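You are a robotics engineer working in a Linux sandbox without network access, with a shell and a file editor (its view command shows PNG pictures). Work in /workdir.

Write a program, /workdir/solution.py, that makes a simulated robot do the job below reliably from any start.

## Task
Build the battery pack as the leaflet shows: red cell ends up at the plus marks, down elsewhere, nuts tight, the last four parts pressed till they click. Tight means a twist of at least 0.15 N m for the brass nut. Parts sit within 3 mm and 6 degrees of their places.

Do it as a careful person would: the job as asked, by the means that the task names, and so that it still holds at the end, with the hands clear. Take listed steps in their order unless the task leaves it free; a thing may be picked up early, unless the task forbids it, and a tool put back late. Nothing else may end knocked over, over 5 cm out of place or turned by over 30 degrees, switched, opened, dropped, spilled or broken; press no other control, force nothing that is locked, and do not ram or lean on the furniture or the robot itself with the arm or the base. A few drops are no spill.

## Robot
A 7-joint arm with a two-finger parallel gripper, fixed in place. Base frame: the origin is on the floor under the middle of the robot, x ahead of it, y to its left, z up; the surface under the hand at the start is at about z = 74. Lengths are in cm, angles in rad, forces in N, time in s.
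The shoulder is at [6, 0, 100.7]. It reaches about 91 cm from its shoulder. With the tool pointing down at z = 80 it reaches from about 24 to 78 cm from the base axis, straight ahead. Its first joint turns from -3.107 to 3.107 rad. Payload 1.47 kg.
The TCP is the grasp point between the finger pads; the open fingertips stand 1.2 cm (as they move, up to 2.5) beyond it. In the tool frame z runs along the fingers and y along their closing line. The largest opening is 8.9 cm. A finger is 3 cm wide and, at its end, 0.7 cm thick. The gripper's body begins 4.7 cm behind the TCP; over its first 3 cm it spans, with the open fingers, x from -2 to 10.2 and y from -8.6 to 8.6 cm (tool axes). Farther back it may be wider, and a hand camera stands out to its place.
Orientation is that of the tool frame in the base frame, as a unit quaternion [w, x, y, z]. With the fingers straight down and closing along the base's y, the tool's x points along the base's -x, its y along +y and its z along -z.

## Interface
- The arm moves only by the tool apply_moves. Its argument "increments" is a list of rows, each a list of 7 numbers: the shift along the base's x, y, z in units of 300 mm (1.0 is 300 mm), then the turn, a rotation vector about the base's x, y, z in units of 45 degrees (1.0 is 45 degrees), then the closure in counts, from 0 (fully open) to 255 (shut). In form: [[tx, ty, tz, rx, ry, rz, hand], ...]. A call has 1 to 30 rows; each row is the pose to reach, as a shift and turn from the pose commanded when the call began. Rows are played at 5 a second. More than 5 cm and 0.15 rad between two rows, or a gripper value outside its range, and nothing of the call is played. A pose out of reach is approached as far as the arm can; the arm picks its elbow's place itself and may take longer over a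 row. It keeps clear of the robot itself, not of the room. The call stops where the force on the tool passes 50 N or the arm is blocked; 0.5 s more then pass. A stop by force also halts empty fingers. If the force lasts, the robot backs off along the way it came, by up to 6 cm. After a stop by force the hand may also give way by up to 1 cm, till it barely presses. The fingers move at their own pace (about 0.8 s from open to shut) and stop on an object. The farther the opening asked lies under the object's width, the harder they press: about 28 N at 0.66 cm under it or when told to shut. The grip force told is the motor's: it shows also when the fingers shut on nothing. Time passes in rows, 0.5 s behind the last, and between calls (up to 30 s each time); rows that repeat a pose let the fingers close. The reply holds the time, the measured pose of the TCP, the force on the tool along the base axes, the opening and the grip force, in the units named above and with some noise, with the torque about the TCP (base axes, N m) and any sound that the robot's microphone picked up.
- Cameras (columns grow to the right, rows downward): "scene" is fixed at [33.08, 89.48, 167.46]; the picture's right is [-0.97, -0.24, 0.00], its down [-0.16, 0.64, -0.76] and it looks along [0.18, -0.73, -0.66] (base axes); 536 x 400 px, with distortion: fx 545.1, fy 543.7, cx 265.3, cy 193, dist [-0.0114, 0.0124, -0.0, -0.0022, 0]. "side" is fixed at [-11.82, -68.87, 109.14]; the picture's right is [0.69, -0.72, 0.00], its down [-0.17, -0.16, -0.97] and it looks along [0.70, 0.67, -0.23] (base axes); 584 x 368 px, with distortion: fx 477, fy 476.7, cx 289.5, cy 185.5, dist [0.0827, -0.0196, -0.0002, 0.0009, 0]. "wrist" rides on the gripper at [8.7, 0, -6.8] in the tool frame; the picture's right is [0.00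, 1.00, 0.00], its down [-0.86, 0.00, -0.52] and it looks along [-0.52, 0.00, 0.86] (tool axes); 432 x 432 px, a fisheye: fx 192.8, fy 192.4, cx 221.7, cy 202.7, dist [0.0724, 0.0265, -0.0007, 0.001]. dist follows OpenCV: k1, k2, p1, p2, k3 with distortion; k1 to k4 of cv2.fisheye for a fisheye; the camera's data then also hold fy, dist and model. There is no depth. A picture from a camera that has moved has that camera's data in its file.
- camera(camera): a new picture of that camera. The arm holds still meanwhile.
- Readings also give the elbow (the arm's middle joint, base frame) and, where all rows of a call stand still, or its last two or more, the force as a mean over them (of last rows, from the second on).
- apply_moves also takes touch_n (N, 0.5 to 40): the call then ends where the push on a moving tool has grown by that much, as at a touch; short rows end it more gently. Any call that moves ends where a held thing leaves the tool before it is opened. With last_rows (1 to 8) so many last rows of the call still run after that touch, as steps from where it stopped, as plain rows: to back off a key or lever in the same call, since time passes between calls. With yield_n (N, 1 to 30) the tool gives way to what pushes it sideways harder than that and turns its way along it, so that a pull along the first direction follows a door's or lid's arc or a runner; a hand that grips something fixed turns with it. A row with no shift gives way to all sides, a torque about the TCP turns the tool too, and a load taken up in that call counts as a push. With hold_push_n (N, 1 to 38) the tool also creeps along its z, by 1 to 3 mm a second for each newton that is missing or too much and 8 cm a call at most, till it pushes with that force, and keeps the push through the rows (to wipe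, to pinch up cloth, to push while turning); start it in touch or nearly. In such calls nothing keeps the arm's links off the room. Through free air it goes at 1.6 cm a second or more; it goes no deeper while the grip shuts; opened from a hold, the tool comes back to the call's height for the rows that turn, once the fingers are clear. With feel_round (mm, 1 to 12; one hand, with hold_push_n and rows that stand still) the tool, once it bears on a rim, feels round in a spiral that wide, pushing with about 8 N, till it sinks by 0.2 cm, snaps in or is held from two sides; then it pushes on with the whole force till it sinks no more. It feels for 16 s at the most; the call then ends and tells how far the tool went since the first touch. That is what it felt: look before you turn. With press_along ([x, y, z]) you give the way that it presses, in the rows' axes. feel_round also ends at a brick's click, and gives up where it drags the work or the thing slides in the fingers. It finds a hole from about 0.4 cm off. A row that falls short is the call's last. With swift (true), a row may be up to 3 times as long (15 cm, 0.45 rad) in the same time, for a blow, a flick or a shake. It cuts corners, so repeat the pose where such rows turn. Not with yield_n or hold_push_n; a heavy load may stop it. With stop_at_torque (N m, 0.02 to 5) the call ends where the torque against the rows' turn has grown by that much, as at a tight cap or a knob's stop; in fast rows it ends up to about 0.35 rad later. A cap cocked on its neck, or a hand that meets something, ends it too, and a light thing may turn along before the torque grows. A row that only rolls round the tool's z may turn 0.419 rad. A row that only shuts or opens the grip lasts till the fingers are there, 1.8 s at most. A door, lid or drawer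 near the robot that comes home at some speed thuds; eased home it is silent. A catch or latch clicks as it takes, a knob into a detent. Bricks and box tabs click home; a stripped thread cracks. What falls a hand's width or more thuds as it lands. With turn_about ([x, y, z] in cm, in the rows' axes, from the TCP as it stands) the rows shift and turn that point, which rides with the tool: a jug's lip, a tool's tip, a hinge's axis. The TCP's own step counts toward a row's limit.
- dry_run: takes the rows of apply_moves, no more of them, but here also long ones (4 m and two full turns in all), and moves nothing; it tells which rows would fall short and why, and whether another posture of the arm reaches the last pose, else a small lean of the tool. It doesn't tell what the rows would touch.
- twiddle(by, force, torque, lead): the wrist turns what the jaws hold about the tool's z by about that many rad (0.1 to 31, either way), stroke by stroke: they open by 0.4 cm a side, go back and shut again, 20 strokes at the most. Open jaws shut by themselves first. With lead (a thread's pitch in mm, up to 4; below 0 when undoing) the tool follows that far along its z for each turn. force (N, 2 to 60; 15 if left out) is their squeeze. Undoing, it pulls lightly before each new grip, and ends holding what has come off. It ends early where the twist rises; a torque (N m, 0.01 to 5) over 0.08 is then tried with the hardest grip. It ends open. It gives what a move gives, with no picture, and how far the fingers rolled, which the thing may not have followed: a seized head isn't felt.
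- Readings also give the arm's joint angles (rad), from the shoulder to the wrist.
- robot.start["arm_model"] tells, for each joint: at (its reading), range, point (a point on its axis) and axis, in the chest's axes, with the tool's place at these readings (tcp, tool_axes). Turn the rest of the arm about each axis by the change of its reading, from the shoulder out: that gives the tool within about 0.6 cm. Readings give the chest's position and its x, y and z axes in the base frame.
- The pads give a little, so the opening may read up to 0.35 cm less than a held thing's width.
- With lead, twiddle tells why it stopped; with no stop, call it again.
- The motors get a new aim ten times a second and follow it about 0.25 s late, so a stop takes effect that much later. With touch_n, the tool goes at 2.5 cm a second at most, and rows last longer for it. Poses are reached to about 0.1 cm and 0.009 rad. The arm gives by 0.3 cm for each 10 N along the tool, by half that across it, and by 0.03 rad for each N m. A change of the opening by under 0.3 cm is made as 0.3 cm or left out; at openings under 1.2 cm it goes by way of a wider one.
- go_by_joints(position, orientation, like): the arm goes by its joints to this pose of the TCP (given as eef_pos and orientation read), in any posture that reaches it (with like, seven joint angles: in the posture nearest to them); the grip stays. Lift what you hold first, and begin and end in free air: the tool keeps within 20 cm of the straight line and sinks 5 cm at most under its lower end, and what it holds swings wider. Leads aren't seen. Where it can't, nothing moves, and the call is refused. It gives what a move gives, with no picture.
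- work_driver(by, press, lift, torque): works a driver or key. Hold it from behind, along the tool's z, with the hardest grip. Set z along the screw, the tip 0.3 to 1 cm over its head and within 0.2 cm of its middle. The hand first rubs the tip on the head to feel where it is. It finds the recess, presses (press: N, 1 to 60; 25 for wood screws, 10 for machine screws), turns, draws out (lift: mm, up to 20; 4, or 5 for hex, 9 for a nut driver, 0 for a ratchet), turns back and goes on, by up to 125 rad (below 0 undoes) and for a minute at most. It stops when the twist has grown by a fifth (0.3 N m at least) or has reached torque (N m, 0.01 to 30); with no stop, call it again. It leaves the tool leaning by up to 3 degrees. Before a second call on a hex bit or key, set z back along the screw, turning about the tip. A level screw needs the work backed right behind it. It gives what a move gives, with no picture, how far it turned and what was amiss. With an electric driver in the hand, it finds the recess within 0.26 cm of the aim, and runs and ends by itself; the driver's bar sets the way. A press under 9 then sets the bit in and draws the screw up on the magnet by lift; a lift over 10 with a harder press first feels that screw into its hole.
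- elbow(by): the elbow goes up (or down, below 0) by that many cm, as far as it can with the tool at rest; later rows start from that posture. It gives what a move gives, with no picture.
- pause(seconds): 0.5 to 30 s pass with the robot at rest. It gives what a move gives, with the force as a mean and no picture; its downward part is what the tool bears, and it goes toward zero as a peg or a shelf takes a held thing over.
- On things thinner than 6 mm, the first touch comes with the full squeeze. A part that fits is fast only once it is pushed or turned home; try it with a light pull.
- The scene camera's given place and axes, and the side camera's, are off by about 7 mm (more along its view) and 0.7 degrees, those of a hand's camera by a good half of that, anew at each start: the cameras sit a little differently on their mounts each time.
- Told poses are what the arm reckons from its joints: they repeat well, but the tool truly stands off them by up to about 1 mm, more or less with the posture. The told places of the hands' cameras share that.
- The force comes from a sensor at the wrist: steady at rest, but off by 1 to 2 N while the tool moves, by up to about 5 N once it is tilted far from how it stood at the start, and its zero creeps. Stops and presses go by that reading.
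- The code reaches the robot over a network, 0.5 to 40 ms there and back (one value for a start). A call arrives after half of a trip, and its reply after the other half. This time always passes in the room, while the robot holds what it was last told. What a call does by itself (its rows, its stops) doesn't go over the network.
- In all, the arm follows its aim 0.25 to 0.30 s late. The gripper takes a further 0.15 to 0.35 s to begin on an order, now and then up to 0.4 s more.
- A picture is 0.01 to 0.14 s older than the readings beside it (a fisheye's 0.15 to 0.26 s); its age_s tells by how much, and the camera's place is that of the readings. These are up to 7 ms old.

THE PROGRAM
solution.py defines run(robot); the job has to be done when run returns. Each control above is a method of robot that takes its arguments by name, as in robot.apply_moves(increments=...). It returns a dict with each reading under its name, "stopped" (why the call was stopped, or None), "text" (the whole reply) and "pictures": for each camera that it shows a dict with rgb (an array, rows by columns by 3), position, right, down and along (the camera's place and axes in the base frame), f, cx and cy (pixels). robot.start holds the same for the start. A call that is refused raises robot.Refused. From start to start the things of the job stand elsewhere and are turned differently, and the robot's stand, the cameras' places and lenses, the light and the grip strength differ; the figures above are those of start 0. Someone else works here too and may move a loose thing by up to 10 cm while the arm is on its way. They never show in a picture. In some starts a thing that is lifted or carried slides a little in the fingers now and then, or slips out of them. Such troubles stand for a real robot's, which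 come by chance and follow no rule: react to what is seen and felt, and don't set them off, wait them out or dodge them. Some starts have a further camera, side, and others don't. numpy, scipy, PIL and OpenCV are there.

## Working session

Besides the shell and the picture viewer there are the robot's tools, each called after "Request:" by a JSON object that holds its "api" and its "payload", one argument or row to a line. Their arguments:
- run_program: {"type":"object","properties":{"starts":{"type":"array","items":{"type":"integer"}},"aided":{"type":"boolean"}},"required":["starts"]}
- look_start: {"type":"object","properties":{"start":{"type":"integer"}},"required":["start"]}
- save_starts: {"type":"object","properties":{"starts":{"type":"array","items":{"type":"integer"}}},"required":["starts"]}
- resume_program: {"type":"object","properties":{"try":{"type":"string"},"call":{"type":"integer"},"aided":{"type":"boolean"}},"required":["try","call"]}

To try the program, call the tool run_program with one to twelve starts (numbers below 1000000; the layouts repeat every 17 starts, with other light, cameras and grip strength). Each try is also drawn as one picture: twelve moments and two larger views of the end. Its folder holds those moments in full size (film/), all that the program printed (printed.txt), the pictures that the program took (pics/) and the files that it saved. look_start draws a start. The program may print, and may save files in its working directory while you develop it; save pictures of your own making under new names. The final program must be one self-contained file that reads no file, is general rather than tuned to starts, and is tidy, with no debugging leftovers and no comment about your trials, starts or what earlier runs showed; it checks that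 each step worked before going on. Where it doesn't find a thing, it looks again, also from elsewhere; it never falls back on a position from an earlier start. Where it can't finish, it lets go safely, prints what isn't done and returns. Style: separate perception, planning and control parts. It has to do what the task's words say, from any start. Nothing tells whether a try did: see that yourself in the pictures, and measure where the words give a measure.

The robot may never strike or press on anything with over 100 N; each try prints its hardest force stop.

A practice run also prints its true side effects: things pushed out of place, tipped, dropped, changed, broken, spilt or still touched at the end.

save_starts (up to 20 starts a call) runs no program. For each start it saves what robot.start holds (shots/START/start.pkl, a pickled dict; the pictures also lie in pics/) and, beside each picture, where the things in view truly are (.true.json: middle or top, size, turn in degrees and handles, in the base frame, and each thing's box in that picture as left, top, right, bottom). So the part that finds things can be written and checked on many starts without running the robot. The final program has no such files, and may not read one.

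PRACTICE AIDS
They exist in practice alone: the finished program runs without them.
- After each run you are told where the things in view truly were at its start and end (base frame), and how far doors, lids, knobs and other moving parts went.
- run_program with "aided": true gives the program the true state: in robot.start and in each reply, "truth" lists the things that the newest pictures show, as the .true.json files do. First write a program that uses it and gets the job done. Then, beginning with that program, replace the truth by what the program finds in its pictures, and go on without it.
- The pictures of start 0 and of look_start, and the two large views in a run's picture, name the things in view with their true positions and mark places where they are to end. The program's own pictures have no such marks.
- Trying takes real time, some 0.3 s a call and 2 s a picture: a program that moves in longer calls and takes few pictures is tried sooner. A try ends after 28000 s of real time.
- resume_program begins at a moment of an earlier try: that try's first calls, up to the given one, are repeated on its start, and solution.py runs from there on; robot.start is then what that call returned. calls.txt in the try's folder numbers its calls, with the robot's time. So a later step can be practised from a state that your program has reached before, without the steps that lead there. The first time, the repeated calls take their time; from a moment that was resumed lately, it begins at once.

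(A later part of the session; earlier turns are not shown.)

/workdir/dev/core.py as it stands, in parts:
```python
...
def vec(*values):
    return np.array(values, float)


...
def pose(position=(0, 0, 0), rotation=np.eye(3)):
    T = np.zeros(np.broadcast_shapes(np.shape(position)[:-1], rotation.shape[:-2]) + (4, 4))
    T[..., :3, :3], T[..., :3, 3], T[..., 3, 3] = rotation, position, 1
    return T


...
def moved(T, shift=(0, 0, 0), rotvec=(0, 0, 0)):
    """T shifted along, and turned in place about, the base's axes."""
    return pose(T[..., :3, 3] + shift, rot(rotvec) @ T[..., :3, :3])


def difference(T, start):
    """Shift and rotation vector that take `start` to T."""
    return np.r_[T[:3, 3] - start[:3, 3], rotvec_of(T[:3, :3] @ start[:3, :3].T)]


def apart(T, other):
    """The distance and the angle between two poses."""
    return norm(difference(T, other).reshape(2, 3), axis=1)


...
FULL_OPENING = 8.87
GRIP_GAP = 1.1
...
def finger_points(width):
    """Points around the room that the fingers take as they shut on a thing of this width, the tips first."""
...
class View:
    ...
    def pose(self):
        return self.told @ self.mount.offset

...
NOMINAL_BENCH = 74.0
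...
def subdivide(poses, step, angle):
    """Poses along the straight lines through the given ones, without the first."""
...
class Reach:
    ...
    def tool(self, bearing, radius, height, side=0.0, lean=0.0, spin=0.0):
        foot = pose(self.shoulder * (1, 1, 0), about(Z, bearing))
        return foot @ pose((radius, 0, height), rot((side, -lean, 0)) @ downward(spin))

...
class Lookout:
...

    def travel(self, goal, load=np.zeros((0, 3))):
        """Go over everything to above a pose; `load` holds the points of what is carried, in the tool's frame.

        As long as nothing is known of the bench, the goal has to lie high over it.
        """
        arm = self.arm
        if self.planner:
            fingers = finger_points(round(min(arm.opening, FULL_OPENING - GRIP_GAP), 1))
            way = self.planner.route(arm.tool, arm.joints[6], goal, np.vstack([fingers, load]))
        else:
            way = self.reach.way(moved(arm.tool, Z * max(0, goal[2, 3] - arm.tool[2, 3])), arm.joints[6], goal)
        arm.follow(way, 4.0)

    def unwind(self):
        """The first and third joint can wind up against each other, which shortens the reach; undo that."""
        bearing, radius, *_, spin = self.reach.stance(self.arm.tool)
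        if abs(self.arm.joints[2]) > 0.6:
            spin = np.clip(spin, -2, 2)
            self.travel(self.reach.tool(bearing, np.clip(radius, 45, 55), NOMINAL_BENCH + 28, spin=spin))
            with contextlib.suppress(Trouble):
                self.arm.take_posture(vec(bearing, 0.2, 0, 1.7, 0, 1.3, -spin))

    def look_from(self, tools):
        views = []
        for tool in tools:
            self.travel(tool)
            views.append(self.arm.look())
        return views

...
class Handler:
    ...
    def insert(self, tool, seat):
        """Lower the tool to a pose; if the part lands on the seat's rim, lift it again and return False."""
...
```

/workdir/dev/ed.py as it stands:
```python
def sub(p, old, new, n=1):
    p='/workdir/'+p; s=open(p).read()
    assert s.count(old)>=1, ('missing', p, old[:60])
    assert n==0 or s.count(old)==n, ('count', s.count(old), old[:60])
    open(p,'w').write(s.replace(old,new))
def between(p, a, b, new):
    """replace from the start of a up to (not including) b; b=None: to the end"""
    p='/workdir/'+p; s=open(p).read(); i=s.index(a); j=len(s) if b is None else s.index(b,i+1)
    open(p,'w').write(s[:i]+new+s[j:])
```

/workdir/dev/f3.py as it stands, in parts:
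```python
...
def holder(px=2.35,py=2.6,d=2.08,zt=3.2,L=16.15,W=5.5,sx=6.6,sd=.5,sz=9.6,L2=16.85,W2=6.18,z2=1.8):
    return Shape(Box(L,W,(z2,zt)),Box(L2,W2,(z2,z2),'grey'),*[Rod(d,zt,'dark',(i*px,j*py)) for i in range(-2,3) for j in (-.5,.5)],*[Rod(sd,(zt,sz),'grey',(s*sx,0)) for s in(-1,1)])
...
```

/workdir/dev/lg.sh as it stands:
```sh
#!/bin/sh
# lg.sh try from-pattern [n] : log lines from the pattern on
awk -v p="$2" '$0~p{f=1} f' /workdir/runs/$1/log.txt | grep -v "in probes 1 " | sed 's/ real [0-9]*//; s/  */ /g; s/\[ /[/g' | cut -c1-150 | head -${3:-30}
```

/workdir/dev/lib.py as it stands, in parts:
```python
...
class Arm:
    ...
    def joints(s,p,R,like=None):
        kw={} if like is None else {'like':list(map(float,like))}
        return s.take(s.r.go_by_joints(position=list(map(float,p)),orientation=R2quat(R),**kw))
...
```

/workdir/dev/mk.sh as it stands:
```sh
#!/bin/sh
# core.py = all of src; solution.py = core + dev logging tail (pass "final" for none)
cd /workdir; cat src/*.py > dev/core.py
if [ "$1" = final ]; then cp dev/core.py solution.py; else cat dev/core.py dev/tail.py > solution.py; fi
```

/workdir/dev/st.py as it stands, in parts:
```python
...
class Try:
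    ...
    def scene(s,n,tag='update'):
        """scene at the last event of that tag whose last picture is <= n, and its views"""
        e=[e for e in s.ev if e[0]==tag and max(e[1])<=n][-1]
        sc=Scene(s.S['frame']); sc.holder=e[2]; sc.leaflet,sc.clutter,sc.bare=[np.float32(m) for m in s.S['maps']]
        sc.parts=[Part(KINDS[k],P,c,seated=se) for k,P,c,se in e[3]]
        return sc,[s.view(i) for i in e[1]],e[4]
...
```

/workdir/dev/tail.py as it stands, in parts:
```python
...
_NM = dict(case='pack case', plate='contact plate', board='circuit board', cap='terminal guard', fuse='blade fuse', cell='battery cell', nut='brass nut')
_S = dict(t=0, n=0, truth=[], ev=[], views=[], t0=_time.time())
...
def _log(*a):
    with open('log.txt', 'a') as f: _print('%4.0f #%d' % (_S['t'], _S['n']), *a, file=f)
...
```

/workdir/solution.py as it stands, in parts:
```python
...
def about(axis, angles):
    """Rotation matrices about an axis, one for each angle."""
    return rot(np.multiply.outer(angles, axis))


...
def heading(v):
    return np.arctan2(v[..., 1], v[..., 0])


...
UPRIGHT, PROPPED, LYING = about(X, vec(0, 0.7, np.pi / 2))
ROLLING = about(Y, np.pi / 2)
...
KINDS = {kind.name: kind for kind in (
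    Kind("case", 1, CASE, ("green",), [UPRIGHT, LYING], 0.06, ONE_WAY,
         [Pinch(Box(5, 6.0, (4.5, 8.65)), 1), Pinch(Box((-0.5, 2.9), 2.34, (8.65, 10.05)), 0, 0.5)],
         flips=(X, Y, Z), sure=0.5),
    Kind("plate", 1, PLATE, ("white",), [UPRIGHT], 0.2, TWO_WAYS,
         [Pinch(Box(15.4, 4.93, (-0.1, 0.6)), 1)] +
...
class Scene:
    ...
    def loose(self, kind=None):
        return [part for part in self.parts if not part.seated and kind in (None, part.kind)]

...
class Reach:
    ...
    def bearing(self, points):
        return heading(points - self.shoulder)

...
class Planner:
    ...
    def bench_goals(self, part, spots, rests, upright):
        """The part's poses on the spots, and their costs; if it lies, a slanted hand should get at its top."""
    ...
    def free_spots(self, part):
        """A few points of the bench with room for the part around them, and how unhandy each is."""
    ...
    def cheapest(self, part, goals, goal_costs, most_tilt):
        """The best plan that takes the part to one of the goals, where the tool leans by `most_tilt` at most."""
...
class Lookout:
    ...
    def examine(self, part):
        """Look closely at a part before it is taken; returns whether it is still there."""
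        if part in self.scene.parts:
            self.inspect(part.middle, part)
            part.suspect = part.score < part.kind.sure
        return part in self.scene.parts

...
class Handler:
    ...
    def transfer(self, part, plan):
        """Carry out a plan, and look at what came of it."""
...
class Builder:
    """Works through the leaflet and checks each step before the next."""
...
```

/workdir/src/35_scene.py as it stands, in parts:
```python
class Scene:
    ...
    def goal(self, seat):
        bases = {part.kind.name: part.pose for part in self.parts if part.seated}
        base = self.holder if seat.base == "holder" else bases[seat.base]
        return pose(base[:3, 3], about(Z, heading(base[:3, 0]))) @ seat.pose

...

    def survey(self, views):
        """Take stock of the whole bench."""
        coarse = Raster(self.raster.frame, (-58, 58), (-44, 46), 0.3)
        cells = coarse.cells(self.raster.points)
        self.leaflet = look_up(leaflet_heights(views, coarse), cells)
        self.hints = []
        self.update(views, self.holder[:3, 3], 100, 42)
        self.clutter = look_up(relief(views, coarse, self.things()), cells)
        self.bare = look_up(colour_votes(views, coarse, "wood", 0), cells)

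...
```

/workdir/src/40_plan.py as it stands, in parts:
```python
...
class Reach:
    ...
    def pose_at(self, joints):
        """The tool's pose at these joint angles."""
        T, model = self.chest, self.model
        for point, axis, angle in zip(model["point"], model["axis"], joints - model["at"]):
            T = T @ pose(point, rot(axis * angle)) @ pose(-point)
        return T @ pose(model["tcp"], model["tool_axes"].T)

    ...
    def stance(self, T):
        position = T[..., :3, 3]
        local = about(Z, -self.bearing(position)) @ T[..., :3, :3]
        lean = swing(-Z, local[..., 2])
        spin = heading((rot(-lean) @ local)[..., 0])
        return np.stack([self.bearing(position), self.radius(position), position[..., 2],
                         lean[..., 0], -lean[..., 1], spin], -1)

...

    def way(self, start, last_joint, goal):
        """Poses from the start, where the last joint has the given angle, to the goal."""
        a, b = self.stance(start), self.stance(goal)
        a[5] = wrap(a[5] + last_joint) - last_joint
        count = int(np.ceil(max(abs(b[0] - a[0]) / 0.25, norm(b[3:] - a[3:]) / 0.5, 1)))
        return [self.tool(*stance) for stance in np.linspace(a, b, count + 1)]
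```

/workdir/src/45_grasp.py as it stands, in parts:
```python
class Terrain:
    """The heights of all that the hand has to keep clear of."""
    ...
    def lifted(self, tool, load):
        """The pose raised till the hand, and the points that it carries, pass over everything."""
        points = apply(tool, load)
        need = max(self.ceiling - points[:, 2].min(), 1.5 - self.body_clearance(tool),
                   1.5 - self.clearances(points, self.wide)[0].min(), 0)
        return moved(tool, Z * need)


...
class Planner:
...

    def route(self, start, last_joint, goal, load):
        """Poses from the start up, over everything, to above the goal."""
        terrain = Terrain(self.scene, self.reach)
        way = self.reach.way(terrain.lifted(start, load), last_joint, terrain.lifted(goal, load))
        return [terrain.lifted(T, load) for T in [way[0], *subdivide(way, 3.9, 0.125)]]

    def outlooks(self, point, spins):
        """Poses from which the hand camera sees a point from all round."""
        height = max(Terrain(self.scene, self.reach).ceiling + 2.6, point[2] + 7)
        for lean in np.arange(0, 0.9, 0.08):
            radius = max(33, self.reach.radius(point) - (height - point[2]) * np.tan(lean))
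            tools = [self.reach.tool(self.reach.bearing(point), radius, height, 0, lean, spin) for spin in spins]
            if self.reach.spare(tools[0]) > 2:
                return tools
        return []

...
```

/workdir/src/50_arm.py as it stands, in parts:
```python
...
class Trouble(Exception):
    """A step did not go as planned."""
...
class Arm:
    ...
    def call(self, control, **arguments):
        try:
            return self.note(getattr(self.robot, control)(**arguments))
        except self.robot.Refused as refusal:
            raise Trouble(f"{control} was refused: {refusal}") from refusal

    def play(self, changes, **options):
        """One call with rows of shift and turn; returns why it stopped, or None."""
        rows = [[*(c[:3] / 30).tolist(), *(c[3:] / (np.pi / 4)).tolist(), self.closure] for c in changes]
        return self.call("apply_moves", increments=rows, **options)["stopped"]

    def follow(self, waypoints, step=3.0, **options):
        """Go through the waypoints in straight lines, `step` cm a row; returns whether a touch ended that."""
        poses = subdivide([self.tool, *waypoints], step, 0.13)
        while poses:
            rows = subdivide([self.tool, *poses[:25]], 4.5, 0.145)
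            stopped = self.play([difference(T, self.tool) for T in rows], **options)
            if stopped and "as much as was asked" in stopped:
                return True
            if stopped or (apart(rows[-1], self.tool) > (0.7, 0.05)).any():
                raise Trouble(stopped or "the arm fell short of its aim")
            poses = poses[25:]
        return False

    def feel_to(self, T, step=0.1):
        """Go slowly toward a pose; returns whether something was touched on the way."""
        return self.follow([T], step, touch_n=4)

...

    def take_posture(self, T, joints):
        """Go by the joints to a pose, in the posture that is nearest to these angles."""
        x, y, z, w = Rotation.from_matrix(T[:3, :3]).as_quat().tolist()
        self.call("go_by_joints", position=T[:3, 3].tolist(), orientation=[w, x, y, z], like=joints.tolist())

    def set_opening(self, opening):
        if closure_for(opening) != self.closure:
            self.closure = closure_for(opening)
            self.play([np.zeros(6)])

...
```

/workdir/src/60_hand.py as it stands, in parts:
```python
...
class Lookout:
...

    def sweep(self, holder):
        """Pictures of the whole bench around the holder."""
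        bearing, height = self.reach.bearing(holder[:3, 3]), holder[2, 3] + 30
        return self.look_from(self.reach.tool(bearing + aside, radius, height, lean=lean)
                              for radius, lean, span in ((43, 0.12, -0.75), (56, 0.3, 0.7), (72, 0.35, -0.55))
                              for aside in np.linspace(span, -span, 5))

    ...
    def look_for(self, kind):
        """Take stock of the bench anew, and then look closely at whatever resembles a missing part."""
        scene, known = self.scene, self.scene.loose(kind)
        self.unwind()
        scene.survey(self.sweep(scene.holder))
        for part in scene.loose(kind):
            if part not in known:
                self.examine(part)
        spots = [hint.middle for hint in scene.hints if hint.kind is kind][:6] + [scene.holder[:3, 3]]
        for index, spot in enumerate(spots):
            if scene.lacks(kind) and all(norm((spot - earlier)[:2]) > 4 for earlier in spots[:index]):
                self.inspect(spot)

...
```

```bash
cd /workdir && cat $(ls -d runs/04*_start120 | tail -1)/log.txt | sed 's/  */ /g'
```

```text
.... [-1.79 0.87 1.71 2.59 0.81 -0.95 -1.27] [-0.76 0.49 0.63 1.67 0.87 0.56 -1.18] 0.0
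.. [-1.5 0.53 1.3 2.36 0.67 -0.64 -1.44] [-0.87 0.15 0.49 1.89 0.2 0.87 -0.78] 0.0
 [-0.59 0.1 0.15 1.94 -0.02 1.1 0.02] [-0.59 0.1 0.15 1.94 -0.02 1.1 0.02] 0.1
.. [-1.57 0.25 1.23 2.42 0.49 -0.33 -0.45] [-1.11 0.12 0.7 1.85 -0.01 1.08 0.07] 0.2
 [-2.28 0.18 0.94 1.93 -0.16 1.12 0.12] [-2.28 0.18 0.94 1.93 -0.16 1.12 0.12] 0.0
.. [-1.76 -0.03 0.33 2.61 -0.1 -0.35 -0.69] [-1.7 0.06 0.3 1.89 -0.03 1.05 -0.75] 0.0
 [-1.44 0.11 0.05 1.94 -0.01 1.1 0.01] [-1.44 0.11 0.05 1.94 -0.01 1.1 0.01] 0.0
.. [-0.43 -0.11 -0.92 2.62 0.23 -0.29 0.43] [-0.75 0.05 -0.65 1.87 0.06 1.11 0.61] 0.0
 [-0.99 0.12 -0.43 1.93 0.06 1.1 -0.04] [-0.99 0.12 -0.43 1.93 0.06 1.1 -0.04] 0.2
.. [-2.66 0.5 1.53 2.48 0.81 -0.65 -0.26] [-2. 0.14 0.67 1.91 0.2 0.89 0.5 ] 0.0
R [ 1.44 -0.46 -1.71 1.92 -0.49 1.2 0.36] [ 1.44 -0.46 -1.71 1.92 -0.49 1.2 0.36] 1.9
...R [ 0.41 -0.32 -1.84 2.2 -2.34 0.26 1.5 ] [ 0.38 0.13 -1.88 1.88 -0.52 0.92 -0.02] 2.0
 in stopped in row 18: the held th [ 0.76 0.43 -1.36 1.96 0.46 1.12 -0.33]
 [ 0.79 0.4 -1.4 1.93 0.43 1.16 -0.31] [ 0.79 0.4 -1.4 1.93 0.43 1.16 -0.31] 0.1
... [-0.29 0.12 -0.12 2.12 2.52 0.16 -1.68] [-0.32 0.07 -0.13 1.82 0.44 1.12 0.33] 0.2
 [-1.76 0.11 0.38 1.93 -0.05 1.1 0.04] [-1.76 0.11 0.38 1.93 -0.05 1.1 0.04] 0.1
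.. [-2.1 -0.17 1.62 2.62 -0.15 -0.47 -0.24] [-1.51 0.03 1.06 1.95 -0.04 0.91 -0.4 ] 0.0
 [-0.52 0.11 0.08 1.93 -0.01 1.11 0.01] [-0.52 0.11 0.08 1.93 -0.01 1.11 0.01] 0.1
... [-0.55 0.1 -0.8 2.15 2.66 0.07 -2.35] [-0.66 0.11 -0.76 1.83 0.63 1.08 -0.38] 0.1
.... [-0.85 0.98 -1.31 1.19 -2.21 -1.58 2.59] [-1.26 0.29 -0.35 1.57 -0.54 0.77 0.68] 0.2
.. [-1.4 -0.06 -0.1 2.35 -1.8 0.09 1.26] [-1.33 0.04 -0.09 1.89 -0.41 1.04 -0.03] 0.1
 [-1.12 0.14 0.71 1.93 -0.1 1.11 0.07] [-1.12 0.14 0.71 1.93 -0.1 1.11 0.07] 0.0
.. [-0.11 0.29 -1.55 2.45 -0.97 -0.45 0.36] [-0.77 0.13 -0.7 1.9 -0.14 0.95 -0.46] 0.2
 [-0.59 0.15 -0.86 1.94 0.13 1.1 -0.1 ] [-0.59 0.15 -0.86 1.94 0.13 1.1 -0.1 ] 0.1
.. [ 0.35 -0.26 -1.73 2.58 0.12 -0.45 -0.65] [-0.3 -0.05 -1.09 1.95 -0.04 0.89 -0.41] 0.1
 [-0.81 0.12 0.37 1.93 -0.05 1.11 0.04] [-0.81 0.12 0.37 1.93 -0.05 1.11 0.04] 0.0
.. [-1.87 -0.2 1.38 2.6 -0.22 -0.33 0.41] [-1.37 0.03 0.92 1.89 -0.05 1.05 0.17] 0.0
 [-0.78 0.13 -0.65 1.93 0.09 1.11 -0.07] [-0.78 0.13 -0.65 1.93 0.09 1.11 -0.07] 0.1
```

```bash
cd /workdir; sh dev/lg.sh 040_start132 "cell 5 of the front row" 14; grep -h -A4 "left the tool; the commanded pose is now the measured one \[" runs/0{25,29,31,35,37,40}_*/log.txt | grep -E "EVENT|NEW" | sed 's/: the held.*one//; s/  */ /g; s/EVENT None stopped in//; s/err.*//' | cut -c1-70; ls runs/040_start132/film
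```

```text
 917 #119 PRINT While placing cell 5 of the front row: stopped in row 5: the held thing left the tool; the commanded pose is now the measured one 
 938 #122 unwound [-0. 0.4 0.98] [0.76 0.26 0.04]
 991 #137 survey plat99 cap97 nut90 boar87 fuse89 nut86 case89 cell80 cell73 cell83 cell74 cell85 cell82 cell72 cell78 cell74 holder [57.53 12.94 74.0
1038 #143 seen plate [63.51 -16.19 75.99] t8 err[0.01 0.01 -0.01] dt0 s0.99
1038 #143 STAGE plate c1.4 w4.9 tilt 8/0 to [36.59 -39.6 74.02]
1090 #148 seen plate [36.59 -39.6 74.86] t0 err[-0.01 -0. 0.06] dt0 s0.99
1109 #151 unwound [0.45 0.35 -0.89] [-0.18 0.25 -0.12]
1157 #166 survey cap97 nut90 boar81 fuse91 nut87 case88 cell80 cell73 cell83 cell74 cell85 cell82 cell72 cell78 cell74 plat91 holder [57.52 12.94 74.0
1190 #169 PRINT Stopped: no cell was found. Not done: placing cell 5 of the front row, placing the contact plate, screwing on the left nut, screwing o
1198 #169 END
 801 #123  row 17 [ 44.64 -25.08 88.12] [-0.8 0.3 1.6] 3.81
 308 #33 EVENT thud stopped in row 6 [65.35 21.46 91.42] [ 0.6 -0.7 -0
 326 #36 NEW cell [66.72 22.31 77.24] t0 
 850 #104  row 5 [67.69 32.21 93.17] [ 0.1 -0.8 0.7] 0.0
 870 #107 NEW cell [66.56 33.78 77.32] t90 
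1600 #158  row 4 [ 34.36 -23.69 89.99] [-0.4 -1. -2. ] 0.0
1618 #161 NEW case [ 39.98 -23.53 76.95] t90 
1633 #164  row 4 [ 35.85 -30.62 89.74] [-0.8 -0.8 -1.2] 0.0
1652 #167 NEW case [ 41.3 -35.3 76.99] t90 
 569 #80  row 4 [54.91 25.28 94.08] [-0.4 0.7 -0.1] 0.0
 588 #83 NEW cell [60.75 23.58 74.91] t90 
1539 #155  row 4 [ 53.07 -28.77 96.85] [ 0. 0.7 -0.2] 0.87
1556 #158 NEW case [ 57.09 -30. 77.93] t77 
1659 #170 EVENT thud, thud stopped in row 7 [ 41.17 -26.74 93.19] [ 0.
1682 #173 NEW case [ 34.92 -14.44 76.86] t90 
 396 #57 EVENT thud stopped in row 12 [68.51 2.24 94.48] [ 0.3 0.2 -0.
 414 #60 NEW cell [70.49 -1.86 74.88] t90 
 721 #97 EVENT thud stopped in row 7 [71.57 20.06 94.42] [-0.8 -0.5 0.
 740 #100 NEW cell [67.55 31.25 74.81] t90 
1114 #128 EVENT thud stopped in row 12 [62.83 -4.36 89.46] [-0.3 -0.2 
 763 #105  row 5 [ 54.74 -27.93 89.22] [ 0.8 -0.2 -0.2] 2.57
 783 #108 NEW plate [ 53.75 -29.15 75.64] t20 
 270 #41  row 5 [ 30.64 -55.72 94.5 ] [-0.3 0.1 0.7] 0.0
 288 #44 NEW cell [ 27.57 -57.47 74.9 ] t90 
1672 #166  row 3 [ 38.29 -39.77 87.7 ] [ 0.8 -0.9 -2.8] 0.0
1691 #169 NEW case [ 37.94 -38.67 79.06] t0 
 844 #113 EVENT thud stopped in row 6 [59.54 -0.17 89.4 ] [-0.8 0.1 0.
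 862 #116 NEW nut [67.36 7.57 74.73] t0 
1582 #156 EVENT thud stopped in row 6 [ 54.21 -25.25 97.01] [ 0.3 -0.5
 390 #57  row 4 [77.65 22.44 93.89] [-0.3 0.1 -0.3] 0.0
 409 #60 NEW cell [73.4 28.98 74.89] t90 
 666 #88  row 4 [57. 33.35 94.46] [0.3 0.2 0. ] 0.0
 686 #91 NEW cell [56.59 36.64 77.85] t180 
 915 #119  row 5 [51.07 45.45 94.22] [ 0.5 0.2 -0.6] 0.0
1659 #164 EVENT thud stopped in row 16 [ 35.56 39.23 100.4 ] [ 0.1 -0.
 692 #97  row 5 [48.09 39.2 94.22] [ 0. -0.1 -0.7] 0.0
 712 #100 NEW cell [42.14 40.09 74.71] t90 
00_0s.png
01_36s.png
02_72s.png
03_146s.png
04_208s.png
05_292s.png
06_408s.png
07_567s.png
08_780s.png
09_913s.png
10_1066s.png
11_1199s.png
```

View /workdir/runs/040_start132/film/11_1199s.png

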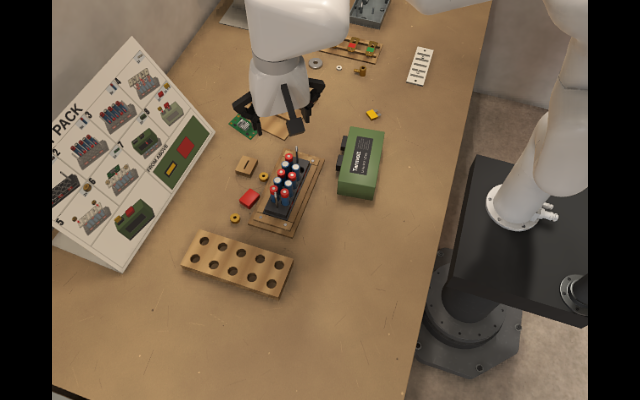

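```bash
cd /workdir && tail -12 runs/040_start86/log.txt | cut -c1-220; tail -22 runs/040_start86/calls.txt | tr '\n' ';'; echo; grep -h "EVENT snap" runs/040_*/log.txt runs/037_*/log.txt | sed 's/  */ /g; s/\[ /[/g' | awk '{print $(NF-4), $(NF-1)}' | tr -d '[]' | sort -n | tr '\n' ';'
```

```text
1908 #193 STAGE fuse c6.2 w2.9 tilt 0/0 to [ 47.29 -30.4   74.44] real 1868
1959 #195   unwound [-1.49  0.09  0.87] [-0.76  0.06  0.11]
1974 #198   seen fuse [ 45.73 -30.43  74.44] t90 err[ 0.03 -0.03  0.04] dt0 s0.94
1988 #201   seen fuse [ 45.73 -30.44  74.44] t90 err[ 0.03 -0.04  0.04] dt0 s0.94
1988 #201 transfer fuse c4.1 w2.9 tilt 60/30 to [ 17.97 -52.54  85.24] real 1912
2024 #203   in probes 1  [ 0.01 -0.02 -0.06] [ 2.1 -2.6  0.5]
2042 #206   seen fuse [ 17.99 -52.54  86.84] t0 err[-0.01  0.06 -0.06] dt-1 s0.86
2060 #206   EVENT snap stopped in row 1: the force on the tool passed its limit at 50 N (the readings are from after the stop); the c [ 17.96 -52.53  90.51] [ 0.3 -0.9  0.2] 0.0
2061 #206   press True
2077 #209   seen fuse [ 18.   -52.55  86.42] t1 err[0.   0.05 0.02] dt1 s0.90
2077 #209 PRINT The battery pack is built. 
2080 #209 END real 1993
966 2050.8 s apply_moves;967 2051.6 s apply_moves;968 2054.5 s apply_moves;969 2055.2 s apply_moves;970 2056.0 s apply_moves;971 2056.8 s apply_moves;972 2057.5 s apply_moves;973 2058.3 s apply_moves;974 2059.0 s apply_moves;975 2059.9 s apply_moves;976 2061.1 s apply_moves;977 2065.1 s apply_moves;978 2066.1 s pause;979 2066.1 s camera;980 2070.9 s apply_moves;981 2071.9 s pause;982 2072.0 s camera;983 2075.9 s apply_moves;984 2077.0 s pause;985 2077.0 s camera;986 2078.8 s apply_moves;987 2080.5 s apply_moves;
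-1.5 ;0.7 ;2.2 ; 17.4; 18.5; 19.2; 21.9; 22.1; 30.6;86.36 17.5;86.36 20.9;86.38 20.9;86.38 27.9;86.39 26.7;86.39 29.5;86.41 25.7;86.41 27.4;86.42 26.3;86.42 29.1;86.42 29.2;86.45 23.5;86.45 34.1;86.49 24.6;86.52 18.1;88.41 20.9;88.42 33.3;88.43 19.4;88.43 19.7;88.43 30.8;88.44 21.1;88.44 29.7;88.45 21.6;88.46 18.6;88.46 18.7;88.46 20.2;88.46 20.9;88.47 24.1;88.48 19.2;88.49 25.9;88.71 22.3;88.72 16.5;88.74 19.7;88.74 25.7;88.75 21.2;88.75 22.6;88.75 23.5;88.75 25.3;88.76 21.9;88.77 18.3;88.77 21.1;88.77 25.3;88.78 19.7;88.78 28.9;88.79 19.8;88.83 21.1;88.85 24.8;90.42 20.7;90.43 20.2;90.44 18.3;90.46 15.7;90.46 15.8;90.46 19.8;90.47 17.3;90.48 21.2;90.49 23.3;90.51 0.2;90.51 19.5;90.51 20.2;90.52 20.6;90.56 15.4;90.58 18.6;
```

```bash
cd /workdir && python - <<'E'
import sys; sys.path.insert(0,'dev')
from ed import *
between('src/50_arm.py','    def follow(','    def feel_to(','''    def follow(self, waypoints, step=3.0, leeway=1, **options):
        """Go through the waypoints in straight lines, `step` cm a row; returns whether a touch ended that.

        On the way, the arm may fall short by `leeway` times as much as at the end.
        """
        poses = subdivide([self.tool, *waypoints], step, 0.13)
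        while poses:
            rows = subdivide([self.tool, *poses[:25]], 4.5, 0.145)
            stopped = self.play([difference(T, self.tool) for T in rows], **options)
            if stopped and "as much as was asked" in stopped:
                return True
            misses = [(apart(T, self.tool) / (0.7, 0.05)).max() for T in poses[:25]]
            reached = len(misses) - 1 if misses[-1] < 1 else np.argmin(misses)
            poses = poses[reached + 1:]
            if stopped or misses[reached] > (leeway if poses else 1) or misses[-1] > 1 == leeway:
                raise Trouble(stopped or "the arm fell short of its aim")
        return False

'''.replace(" or misses[-1] > 1 == leeway",""))
between('src/50_arm.py','    def travel(','    def look_from(','''    def travel(self, goal, load=np.zeros((0, 3))):
        """Go over everything to above a pose; `load` holds the points of what is carried, in the tool's frame."""
        arm, reach = self.arm, self.reach
        for _ in range(8):
            if reach.bent_back(arm.joints):
                self.fly([arm.tool, *reach.unbending(arm.joints)], load)
        self.fly(reach.way(arm.tool, arm.joints[6], goal), load)

    def fly(self, way, load):
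        """Follow a way, raised over everything; as long as nothing is known of the bench, high over it."""
        if self.planner:
            fingers = finger_points(round(min(self.arm.opening, FULL_OPENING - GRIP_GAP), 1))
            way = self.planner.raised(way, np.vstack([fingers, load]))
        else:
            way = [moved(way[0], Z * max(0, way[-1][2, 3] - way[0][2, 3])), *way[1:]]
        self.arm.follow(way, 4.0, leeway=5)

    def unwind(self):
        """The first and third joint can wind up against each other, which shortens the reach; undo that."""
        for radius in (50, 62):
            if abs(self.arm.joints[2]) > 0.6:
                plain = self.reach.plain_posture(self.arm.tool)
                self.travel(self.reach.tool(plain[0], radius, NOMINAL_BENCH + 28, spin=-plain[6]))
                with contextlib.suppress(Trouble):
                    self.arm.take_posture(plain)

''')
between('src/50_arm.py','    def take_posture(','    def set_opening(','''    def take_posture(self, joints):
        """Bring the joints as near to these angles as the tool's present pose allows."""
        x, y, z, w = Rotation.from_matrix(self.tool[:3, :3]).as_quat().tolist()
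        self.call("go_by_joints", position=self.tool[:3, 3].tolist(), orientation=[w, x, y, z], like=joints.tolist())

''')
E
```

```text
Traceback (most recent call last):
  File "<stdin>", line 22, in <module>
  File "/workdir/dev/ed.py", line 8, in between
    p='/workdir/'+p; s=open(p).read(); i=s.index(a); j=len(s) if b is None else s.index(b,i+1)
                                         ~~~~~~~^^^
ValueError: substring not found
```

```bash
cd /workdir && python - <<'E'
import sys; sys.path.insert(0,'dev')
from ed import *
between('src/60_hand.py','    def travel(','    def look_from(','''    def travel(self, goal, load=np.zeros((0, 3))):
        """Go over everything to above a pose; `load` holds the points of what is carried, in the tool's frame.

        As long as nothing is known of the bench, the goal has to lie high over it.
        """
        arm, reach = self.arm, self.reach
        load = np.vstack([finger_points(round(min(arm.opening, FULL_OPENING - GRIP_GAP), 1)), load])
        for _ in range(10):
            direct = not reach.bent_back(arm.joints)
            way = reach.way(arm.tool, arm.joints[6], goal) if direct else [arm.tool, *reach.unbending(arm.joints)]
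            raised = [moved(T, Z * max(0, goal[2, 3] - T[2, 3])) for T in way]
            arm.follow(self.planner.raised(way, load) if self.planner else raised, 4.0, leeway=5)
            if direct:
                return
        raise Trouble("the wrist stays bent back")

    def unwind(self):
        """The first and third joint can wind up against each other, which shortens the reach; undo that."""
        for radius in (50, 62):
            if abs(self.arm.joints[2]) > 0.6:
                plain = self.reach.plain_posture(self.arm.tool)
                self.travel(self.reach.tool(plain[0], radius, NOMINAL_BENCH + 28, spin=-plain[6]))
                with contextlib.suppress(Trouble):
                    self.arm.take_posture(plain)

''')
between('src/50_arm.py','    def take_posture(','    def set_opening(','''    def take_posture(self, joints):
        """Bring the joints as near to these angles as the tool's present pose allows."""
        x, y, z, w = Rotation.from_matrix(self.tool[:3, :3]).as_quat().tolist()
        self.call("go_by_joints", position=self.tool[:3, 3].tolist(), orientation=[w, x, y, z], like=joints.tolist())

''')
between('src/45_grasp.py','    def route(','    def outlooks(','''    def raised(self, way, load):
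        """The poses along a way, raised till they pass over everything."""
        terrain = Terrain(self.scene, self.reach)
        return [terrain.lifted(T, load) for T in [way[0], *subdivide(way, 3.9, 0.125)]]

''')
sub('src/40_plan.py','''    def way(self, start''','''    def plain_posture(self, T):
        """Joint angles with the elbow up and the tool straight down, at the bearing and near the spin of a pose."""
        bearing, *_, spin = self.stance(T)
        return vec(bearing, 0.07, 0, 1.75, 0, 1.32, -np.clip(spin, -2, 2))

    @staticmethod
    def bent_back(joints):
        """Whether the tool leans out beyond the line of the forearm; a straight way back might flip the wrist over."""
        return joints[5] < 0.15 or abs(joints[4]) > 1.4

    def unbending(self, joints):
        """The poses through which the joints go a stretch toward the plain posture."""
        change = self.plain_posture(self.pose_at(joints)) - joints
        return [self.pose_at(joints + change * angle / np.abs(change).max()) for angle in np.arange(1, 7) * 0.12]

    def way(self, start''')
sub('src/35_scene.py','''    def survey(self, views):
        """Take stock of the whole bench."""''','''    def survey(self, views, far=42):
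        """Take stock of the bench, so `far` round the holder."""''')
sub('src/35_scene.py','self.holder[:3, 3], 100, 42)','self.holder[:3, 3], 100, far)')
sub('src/60_hand.py','''    def sweep(self, holder):''','''    def sweep(self, holder, steps=2):''')
sub('src/60_hand.py','''                              for radius, lean, span in ((43, 0.12, -0.75), (56, 0.3, 0.7), (72, 0.35, -0.55))
                              for aside in np.linspace(span, -span, 5))''','''                              for radius, lean, step in ((43, 0.12, 0.375), (56, 0.3, -0.35), (72, 0.35, 0.275))
                              for aside in step * np.arange(-steps, steps + 1))''')
sub('src/60_hand.py','''        """Take stock of the bench anew, and then''','''        """Take stock of the bench anew and farther out, and then''')
sub('src/60_hand.py','scene.survey(self.sweep(scene.holder))','scene.survey(self.sweep(scene.holder, steps=3), far=55)')
E
sh dev/mk.sh; cat dev/inject.py; cat dev/t_drop.py
```

```text
# ---------------- development: let go of parts in mid-carry ----------------
_S['tr'] = 99
_travel = Lookout.travel
def travel(self, goal, load=None):
    rng = _S.setdefault('rng', np.random.default_rng(int(abs(self.arm.mount.offset[0, 3]) * 1e6)))
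    if load is None or not _S.get('armed') or rng.random() > _S['armed']:
        if load is not None and _S.get('cell'): _S['armed'] = 0
        return _travel(self, goal, load)
    _S['armed'] = 0; arm = self.arm
    route = subdivide([arm.tool, *self.planner.route(arm.tool, arm.joints[6], goal, np.vstack([finger_points(round(min(arm.opening, 7.7), 1)), load]))], 4, .13)
    k = int(min(len(route) - 1, rng.integers(1, 10)))
    arm.follow(route[:k], 4.0); arm.closure = closure_for(arm.opening + 0.7); arm.follow(route[k:k + 4], 4.0); arm.set_opening(0)
    raise Trouble('FAKE slip at %s' % arm.tool[:3, 3])
Lookout.travel = travel
_steps = Builder.steps
def steps(self):
    def guard(name, f):
        _S['cell'] = 'cell' in name; _S['armed'] = 0.5 if _S['cell'] else 0.8
        try: f()
        except (Trouble, Missing) as t:
            print('FAILED %s: %s' % (name, t)); _S['f'] = _S.get('f', 0) + 1
            if _S['f'] > 1 or not _S['cell']: raise
    return [(n, functools.partial(guard, n, f)) for n, f in _steps(self)]
Builder.steps = steps
def print(*a):
    _log('PRINT', *a)
    if 'While' not in str(a[0]): _print(str(a[0])[:100])
import sys; sys.path.insert(0,'/workdir/dev')
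from t_plan import *
name,n,kind=sys.argv[1].split(':'); t=Try(name); sc,views,truth=t.scene(int(n),'after'); R=reach_of(int(name.split('start')[1])); P=Planner(sc,R)
seats=[s for s in CELL_SEATS+[PLATE_SEAT]+NUT_SEATS+CLICK_SEATS if s.kind.name==kind and not sc.part_in(s)]
for p in sc.loose(KINDS[kind]):
    if kind=='cell' and abs(p.pose[2,2])>0.95: continue
    t0=time.time(); pl=P.next_step(p,seats[0]); a=next(P.to_bench(p),None)
    print(sys.argv[1],p,'r%.0f'%R.radius(p.middle),'ax',p.pose[:3,2],'covers',sc.covers(p),'|',show(R,p,pl),pl and bool(pl.seat),'| aside',show(R,p,a),'%.0fs'%(time.time()-t0))
```

```bash
cd /workdir && cat > dev/overturn.py <<'E'


# ---------------- development: turn parts over ----------------
_S['tr'] = 99
def _overturn(b, names=('plate', 'board', 'cap', 'nut')):
    sc, P, L = b.scene, b.planner, b.lookout
    for name in names:
        part = min(sc.loose(KINDS[name]), key=lambda p: L.reach.radius(p.middle))
        try:
            for k in range(3):
                L.examine(part); now = part.pose
                def flip():
                    for a in ((1.95, 1.8) if part.kind.flat else (2.1, 2.0) if part.pose[2, 2] > .7 else (3.14, 2.7)):
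                        pl = P.cheapest(part, *P.bench_goals(part, P.free_spots(part), about(Y, vec(a, -a)), UPRIGHT), 1.06)
                        if pl: return pl
                pl = flip() if part.kind.flat or part.pose[2, 2] < .7 or name == 'cap' else None
                if pl:
                    b.handler.transfer(part, pl); _log('FLIPPED', [t for t in _S['truth'] if t['name'] == _NM[name]]); break
                rests = [UPRIGHT] if name != 'nut' else [ROLLING]
                goals, costs = P.bench_goals(part, P.free_spots(part), rests, UPRIGHT)
                if name != 'nut': costs = costs + 10 * np.abs(np.sin(heading(goals[:, :3, 0]) - L.reach.bearing(goals[:, :3, 3])))
                b.handler.transfer(part, P.cheapest(part, goals, costs, 1.0))
        except Exception as e:
            _log('FAILED', name, repr(e))
def _steps(self):
    _overturn(self); self.scene.survey(self.lookout.sweep(self.scene.holder, 3), 55)
    return []
Builder.steps = _steps
E
sh dev/mk.sh; cat dev/overturn.py >> solution.py
```

```text
(no output)
```

Request:
{"api": "run_program", "payload": {
  "starts": [130,132],
  "aided": true
}}

```text
start 130: the program ran to its end; ended at 717 s after 395 calls; force stops 0; side effects: none; picture: runs/045_start130/film.png
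truly, at the start (base frame, cm): battery cell middle [44.5, 12.1, 77.2], turned -24.0 degrees; battery cell middle [56.7, 12.3, 77.8], turned 90.0 degrees; battery cell middle [61.1, 12.3, 77.8], turned 90.0 degrees; battery cell middle [56.7, 16.7, 77.8], turned 90.0 degrees; battery cell middle [55.0, 25.3, 77.2], turned -46.0 degrees; battery cell middle [78.9, -1.9, 77.2], turned -14.0 degrees; battery cell middle [69.9, 16.7, 77.8], turned 90.0 degrees; battery cell middle [44.9, 4.2, 77.2], turned -45.0 degrees; battery cell middle [65.5, 12.3, 77.8], turned 90.0 degrees; battery cell middle [59.4, 26.7, 77.2], turned -163.0 degrees; contact plate middle [63.8, -37.2, 76.2], turned 47.0 degrees; brass nut middle [70.9, 6.3, 74.7], turned -40.0 degrees; brass nut middle [64.3, 0.8, 74.7], turned -154.0 degrees; circuit board middle [73.1, -15.8, 74.6], turned -10.0 degrees; pack case middle [43.2, -25.0, 77.0], turned -137.0 degrees; blade fuse middle [68.3, 24.7, 74.4], turned -172.0 degrees
truly, at the end (base frame, cm): 
Stopped: the arm fell short of its aim. Not done: the whole job.

start 132: the program ran to its end; ended at 640 s after 356 calls; force stops 0; side effects: none; picture: runs/045_start132/film.png
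truly, at the start (base frame, cm): battery cell middle [34.2, 30.8, 77.2], turned -72.0 degrees; battery cell middle [56.7, 32.3, 77.8], turned 90.0 degrees; battery cell middle [48.8, 23.1, 77.2], turned 118.0 degrees; battery cell middle [56.7, 36.7, 77.8], turned 90.0 degrees; battery cell middle [50.9, 45.9, 77.2], turned -28.0 degrees; battery cell middle [78.1, 22.6, 77.2], turned 95.0 degrees; battery cell middle [69.9, 36.7, 77.8], turned 90.0 degrees; battery cell middle [39.6, 20.6, 77.2], turned -51.0 degrees; battery cell middle [65.5, 32.3, 77.8], turned 90.0 degrees; battery cell middle [57.4, 41.5, 77.2], turned 64.0 degrees; contact plate middle [63.5, -16.2, 76.0], turned -126.0 degrees; brass nut middle [64.4, 11.6, 74.7], turned -105.0 degrees; brass nut middle [66.2, 24.3, 74.7], turned -1.0 degrees; circuit board middle [75.5, -1.7, 75.0], turned -21.0 degrees; pack case middle [43.7, 1.3, 77.0], turned 97.0 degrees; blade fuse middle [44.5, -17.1, 74.4], turned 137.0 degrees
truly, at the end (base frame, cm): battery cell middle [34.2, 30.8, 77.2], turned -72.0 degrees; battery cell middle [56.7, 32.3, 77.8], turned 90.0 degrees; battery cell middle [48.8, 23.1, 77.2], turned 118.0 degrees; battery cell middle [56.7, 36.7, 77.8], turned 90.0 degrees; battery cell middle [50.9, 45.9, 77.2], turned -28.0 degrees; battery cell middle [78.1, 22.6, 77.2], turned 95.0 degrees; battery cell middle [69.9, 36.7, 77.8], turned 90.0 degrees; battery cell middle [39.6, 20.6, 77.2], turned -51.0 degrees; battery cell middle [65.5, 32.3, 77.8], turned 90.0 degrees; battery cell middle [57.4, 41.5, 77.2], turned 64.0 degrees; contact plate middle [39.7, -31.3, 74.8], turned -87.0 degrees; brass nut middle [64.4, 11.6, 74.7], turned -105.0 degrees; brass nut middle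 [66.2, 24.3, 74.7], turned -1.0 degrees; circuit board middle [29.3, 43.0, 74.6], turned 95.0 degrees; pack case middle [43.7, 1.3, 77.0], turned 97.0 degrees; blade fuse middle [44.5, -17.1, 74.4], turned 137.0 degrees
The battery pack is built.
```

```bash
cd /workdir && for s in 130 132; do sh dev/lg.sh $(basename $(ls -d runs/*_start$s | tail -1)) survey 60 | grep -v "hand d\|unwound"; done
```

```text
 78 #21 survey plat99 cap99 nut96 nut95 fuse95 boar94 case91 cell89 cell87 cell85 cell83 cell82 cell82 cell80 cell79 cell78 cell74 holder [57.57 -6.95
 123 #24 seen plate [63.84 -37.2 76.18] t11 err[0.04 0. -0.02] dt1 s0.99
 123 #24 STAGE plate c4.0 w0.6 tilt 7/7 to [33.02 -53.97 74.01]
 180 #29 seen plate [33.03 -54.06 74.84] t0 err[0.03 0.04 0.04] dt0 s0.98
 199 #32 seen plate [33.03 -54.06 74.84] t0 err[0.03 0.04 0.04] dt0 s0.99
 199 #32 STAGE plate c1.0 w4.9 tilt 0/0 to [32.83 -63.97 74.01]
 252 #37 seen plate [32.81 -63.94 74.84] t0 err[0.01 -0.04 0.04] dt0 s0.99
 267 #40 seen plate [32.8 -63.93 74.84] t0 err[-0. -0.03 0.04] dt0 s0.99
 267 #40 STAGE plate c0.9 w4.9 tilt 0/0 to [32.83 -63.97 74.01]
 316 #45 seen plate [32.9 -63.9 74.84] t0 err[0. 0. 0.04] dt0 s0.99
 334 #48 seen board [73.1 -15.75 74.64] t0 err[-0. 0.05 0.04] dt0 s0.91
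 334 #48 STAGE board c1.1 w2.0 tilt 0/0 to [39.51 37.03 74. ]
 398 #53 seen board [39.8 36.71 74.64] t0 err[-0.1 0.01 0.04] dt0 s0.96
 411 #56 seen board [39.8 36.71 74.64] t0 err[-0.1 0.01 0.04] dt0 s0.97
 411 #56 STAGE board c5.4 w2.0 tilt 60/43 to [46.09 28.73 78.04]
 475 #61 LOST board [46.31 29.35 77.9 ] t103
 475 #61 NEW board [45.23 30.58 75.66] t1 s0.55
 475 #61 FLIPPED []
 491 #64 seen cap [40.74 -7.86 74.8 ] t0 s0.98
 491 #64 STAGE cap c2.3 w4.1 tilt 7/8 to [27.81 -44.98 74.01]
 547 #69 seen cap [27.79 -45.05 74.8 ] t0 s0.96
 561 #72 seen cap [27.79 -45.04 74.8 ] t0 s0.95
 561 #72 STAGE cap c0.9 w3.1 tilt 0/0 to [27.81 -44.98 74.01]
 612 #77 seen cap [27.83 -45.01 74.8 ] t0 s0.95
 625 #80 seen cap [27.82 -45.01 74.8 ] t0 s0.96
 625 #80 STAGE cap c0.9 w3.1 tilt 0/0 to [27.81 -44.98 74.01]
 644 #81 EVENT thud stopped in row 5: the held thing left the tool; the commanded pose is now the measured one [27.83 -44.97 89.59] [-0.1 0. 0.5] 0.0
 644 #81 nohold 3.07 0.0 255 [27.83 -44.97 89.59]
 646 #81 FAILED cap Trouble('stopped in row 5: the held thing left the tool; the commanded pose is now the measured one')
 664 #84 seen nut [64.26 0.77 74.73] t0 s0.92
 664 #84 FAILED nut AttributeError("'NoneType' object has no attribute 'pick'")
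 715 #98 SHORT row 2 (row 2: joint 1 at its end (1 is at the shoulder); short by 0.4 cm and 0.0 rad) [29.91 -52.99 104.09] [-3.06 -0.63 1.57 1.75 0.79
 716 #98 SHORT row 1 (row 1: joint 1 at its end (1 is at the shoulder); short by 3.8 cm and 0.035 rad) [30.46 -52.94 104.08] [-3.06 -0.63 1.58 1.75 0.
 716 #98 PRINT Stopped: the arm fell short of its aim. Not done: the whole job. 
 716 #98 SHORT row 2 (row 2: joint 1 at its end (1 is at the shoulder); short by 2.9 cm and 0.0 rad) [30.65 -52.92 107.31] [-3.06 -0.5 1.64 1.69 0.62 
 717 #98 SHORT row 1 (row 1: joint 1 at its end (1 is at the shoulder); short by 1.8 cm and 0.017 rad) [30.78 -52.83 108.31] [-3.06 -0.49 1.62 1.67 0.
 717 #98 END
 82 #21 survey plat99 cap98 nut95 boar94 cell90 fuse89 cell87 cell84 cell82 nut82 case82 cell75 cell75 cell74 cell74 cell73 cell71 holder [57.56 13.02
 126 #24 seen plate [63.5 -16.17 75.97] t8 err[-0. 0.03 -0.03] dt-0 s0.99
 126 #24 STAGE plate c8.4 w4.9 tilt 60/59 to [37.66 -29.33 81.37]
 180 #29 LOST plate [37.96 -30.07 81.05] t112 err[-1.74 1.23 6.25] dt-43
 180 #29 NEW plate [39.2 -31.32 75.76] t24 err[-0.5 -0.02 0.96] dt-131 s0.99
 180 #29 FLIPPED [{'name': 'contact plate', 'centre': [39.7, -31.3, 74.8], 'size': [15.4, 4.9, 1.7], 'yaw': -87.0, 'tilt': 155, 'foot_top_z': [73.0, 7
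 196 #32 seen board [75.5 -1.74 74.98] t8 err[-0. -0.04 -0.02] dt-0 s0.96
 196 #32 STAGE board c1.5 w2.8 tilt 1/7 to [29.16 47.41 74.02]
 261 #37 seen board [29.12 47.48 74.65] t0 err[0.02 -0.02 0.05] dt0 s0.99
 274 #40 seen board [29.13 47.47 74.65] t0 err[0.03 -0.03 0.05] dt0 s0.98
 274 #40 STAGE board c5.0 w2.0 tilt 60/43 to [29.36 43.88 78.05]
 341 #45 LOST board [29.35 44.54 77.86] t103 err[0.05 1.54 3.26] dt-77
 341 #45 NEW board [29.32 42.97 75.67] t1 err[0.02 -0.03 1.07] dt-179 s0.55
 341 #45 FLIPPED [{'name': 'circuit board', 'centre': [29.3, 43.0, 74.6], 'size': [8.2, 4.0, 1.3], 'yaw': 95.0, 'tilt': 180, 'foot_top_z': [74.0, 75.3
 358 #48 seen cap [65.18 18.31 74.81] t0 s0.95
 358 #48 STAGE cap c1.9 w4.1 tilt 0/0 to [41.96 34.81 74.01]
 412 #53 seen cap [41.93 34.86 74.81] t0 s0.97
 426 #56 seen cap [41.92 34.84 74.81] t0 s0.97
 426 #56 STAGE cap c0.5 w3.1 tilt 0/0 to [41.96 34.81 74.01]
 476 #61 seen cap [42.02 34.86 74.81] t0 s0.96
 489 #64 seen cap [42.03 34.87 74.81] t0 s0.97
 489 #64 STAGE cap c0.5 w3.1 tilt 0/0 to [41.96 34.81 74.01]
 537 #69 seen cap [41.89 34.8 74.81] t0 s0.97
 552 #72 seen nut [64.38 11.58 74.74] t0 err[-0.02 -0.02 0.04] dt0 s0.93
 552 #72 FAILED nut AttributeError("'NoneType' object has no attribute 'pick'")
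 627 #93 survey nut94 cell89 fuse90 cell86 cell82 cell76 nut87 case90 cell74 cell75 cell76 cell80 cell70 cell73 plat96 boar62 cap98 holder [57.58 13.0
 627 #93 PRINT The battery pack is built. 
 640 #93 SHORT row 3 (row 3: the arm is stretched; short by 0.9 cm and 0.0 rad) [40.38 63.21 112.05] [1.01 0.92 0.31 0.34 -0.28 1.55 0.05]
 640 #93 END
```

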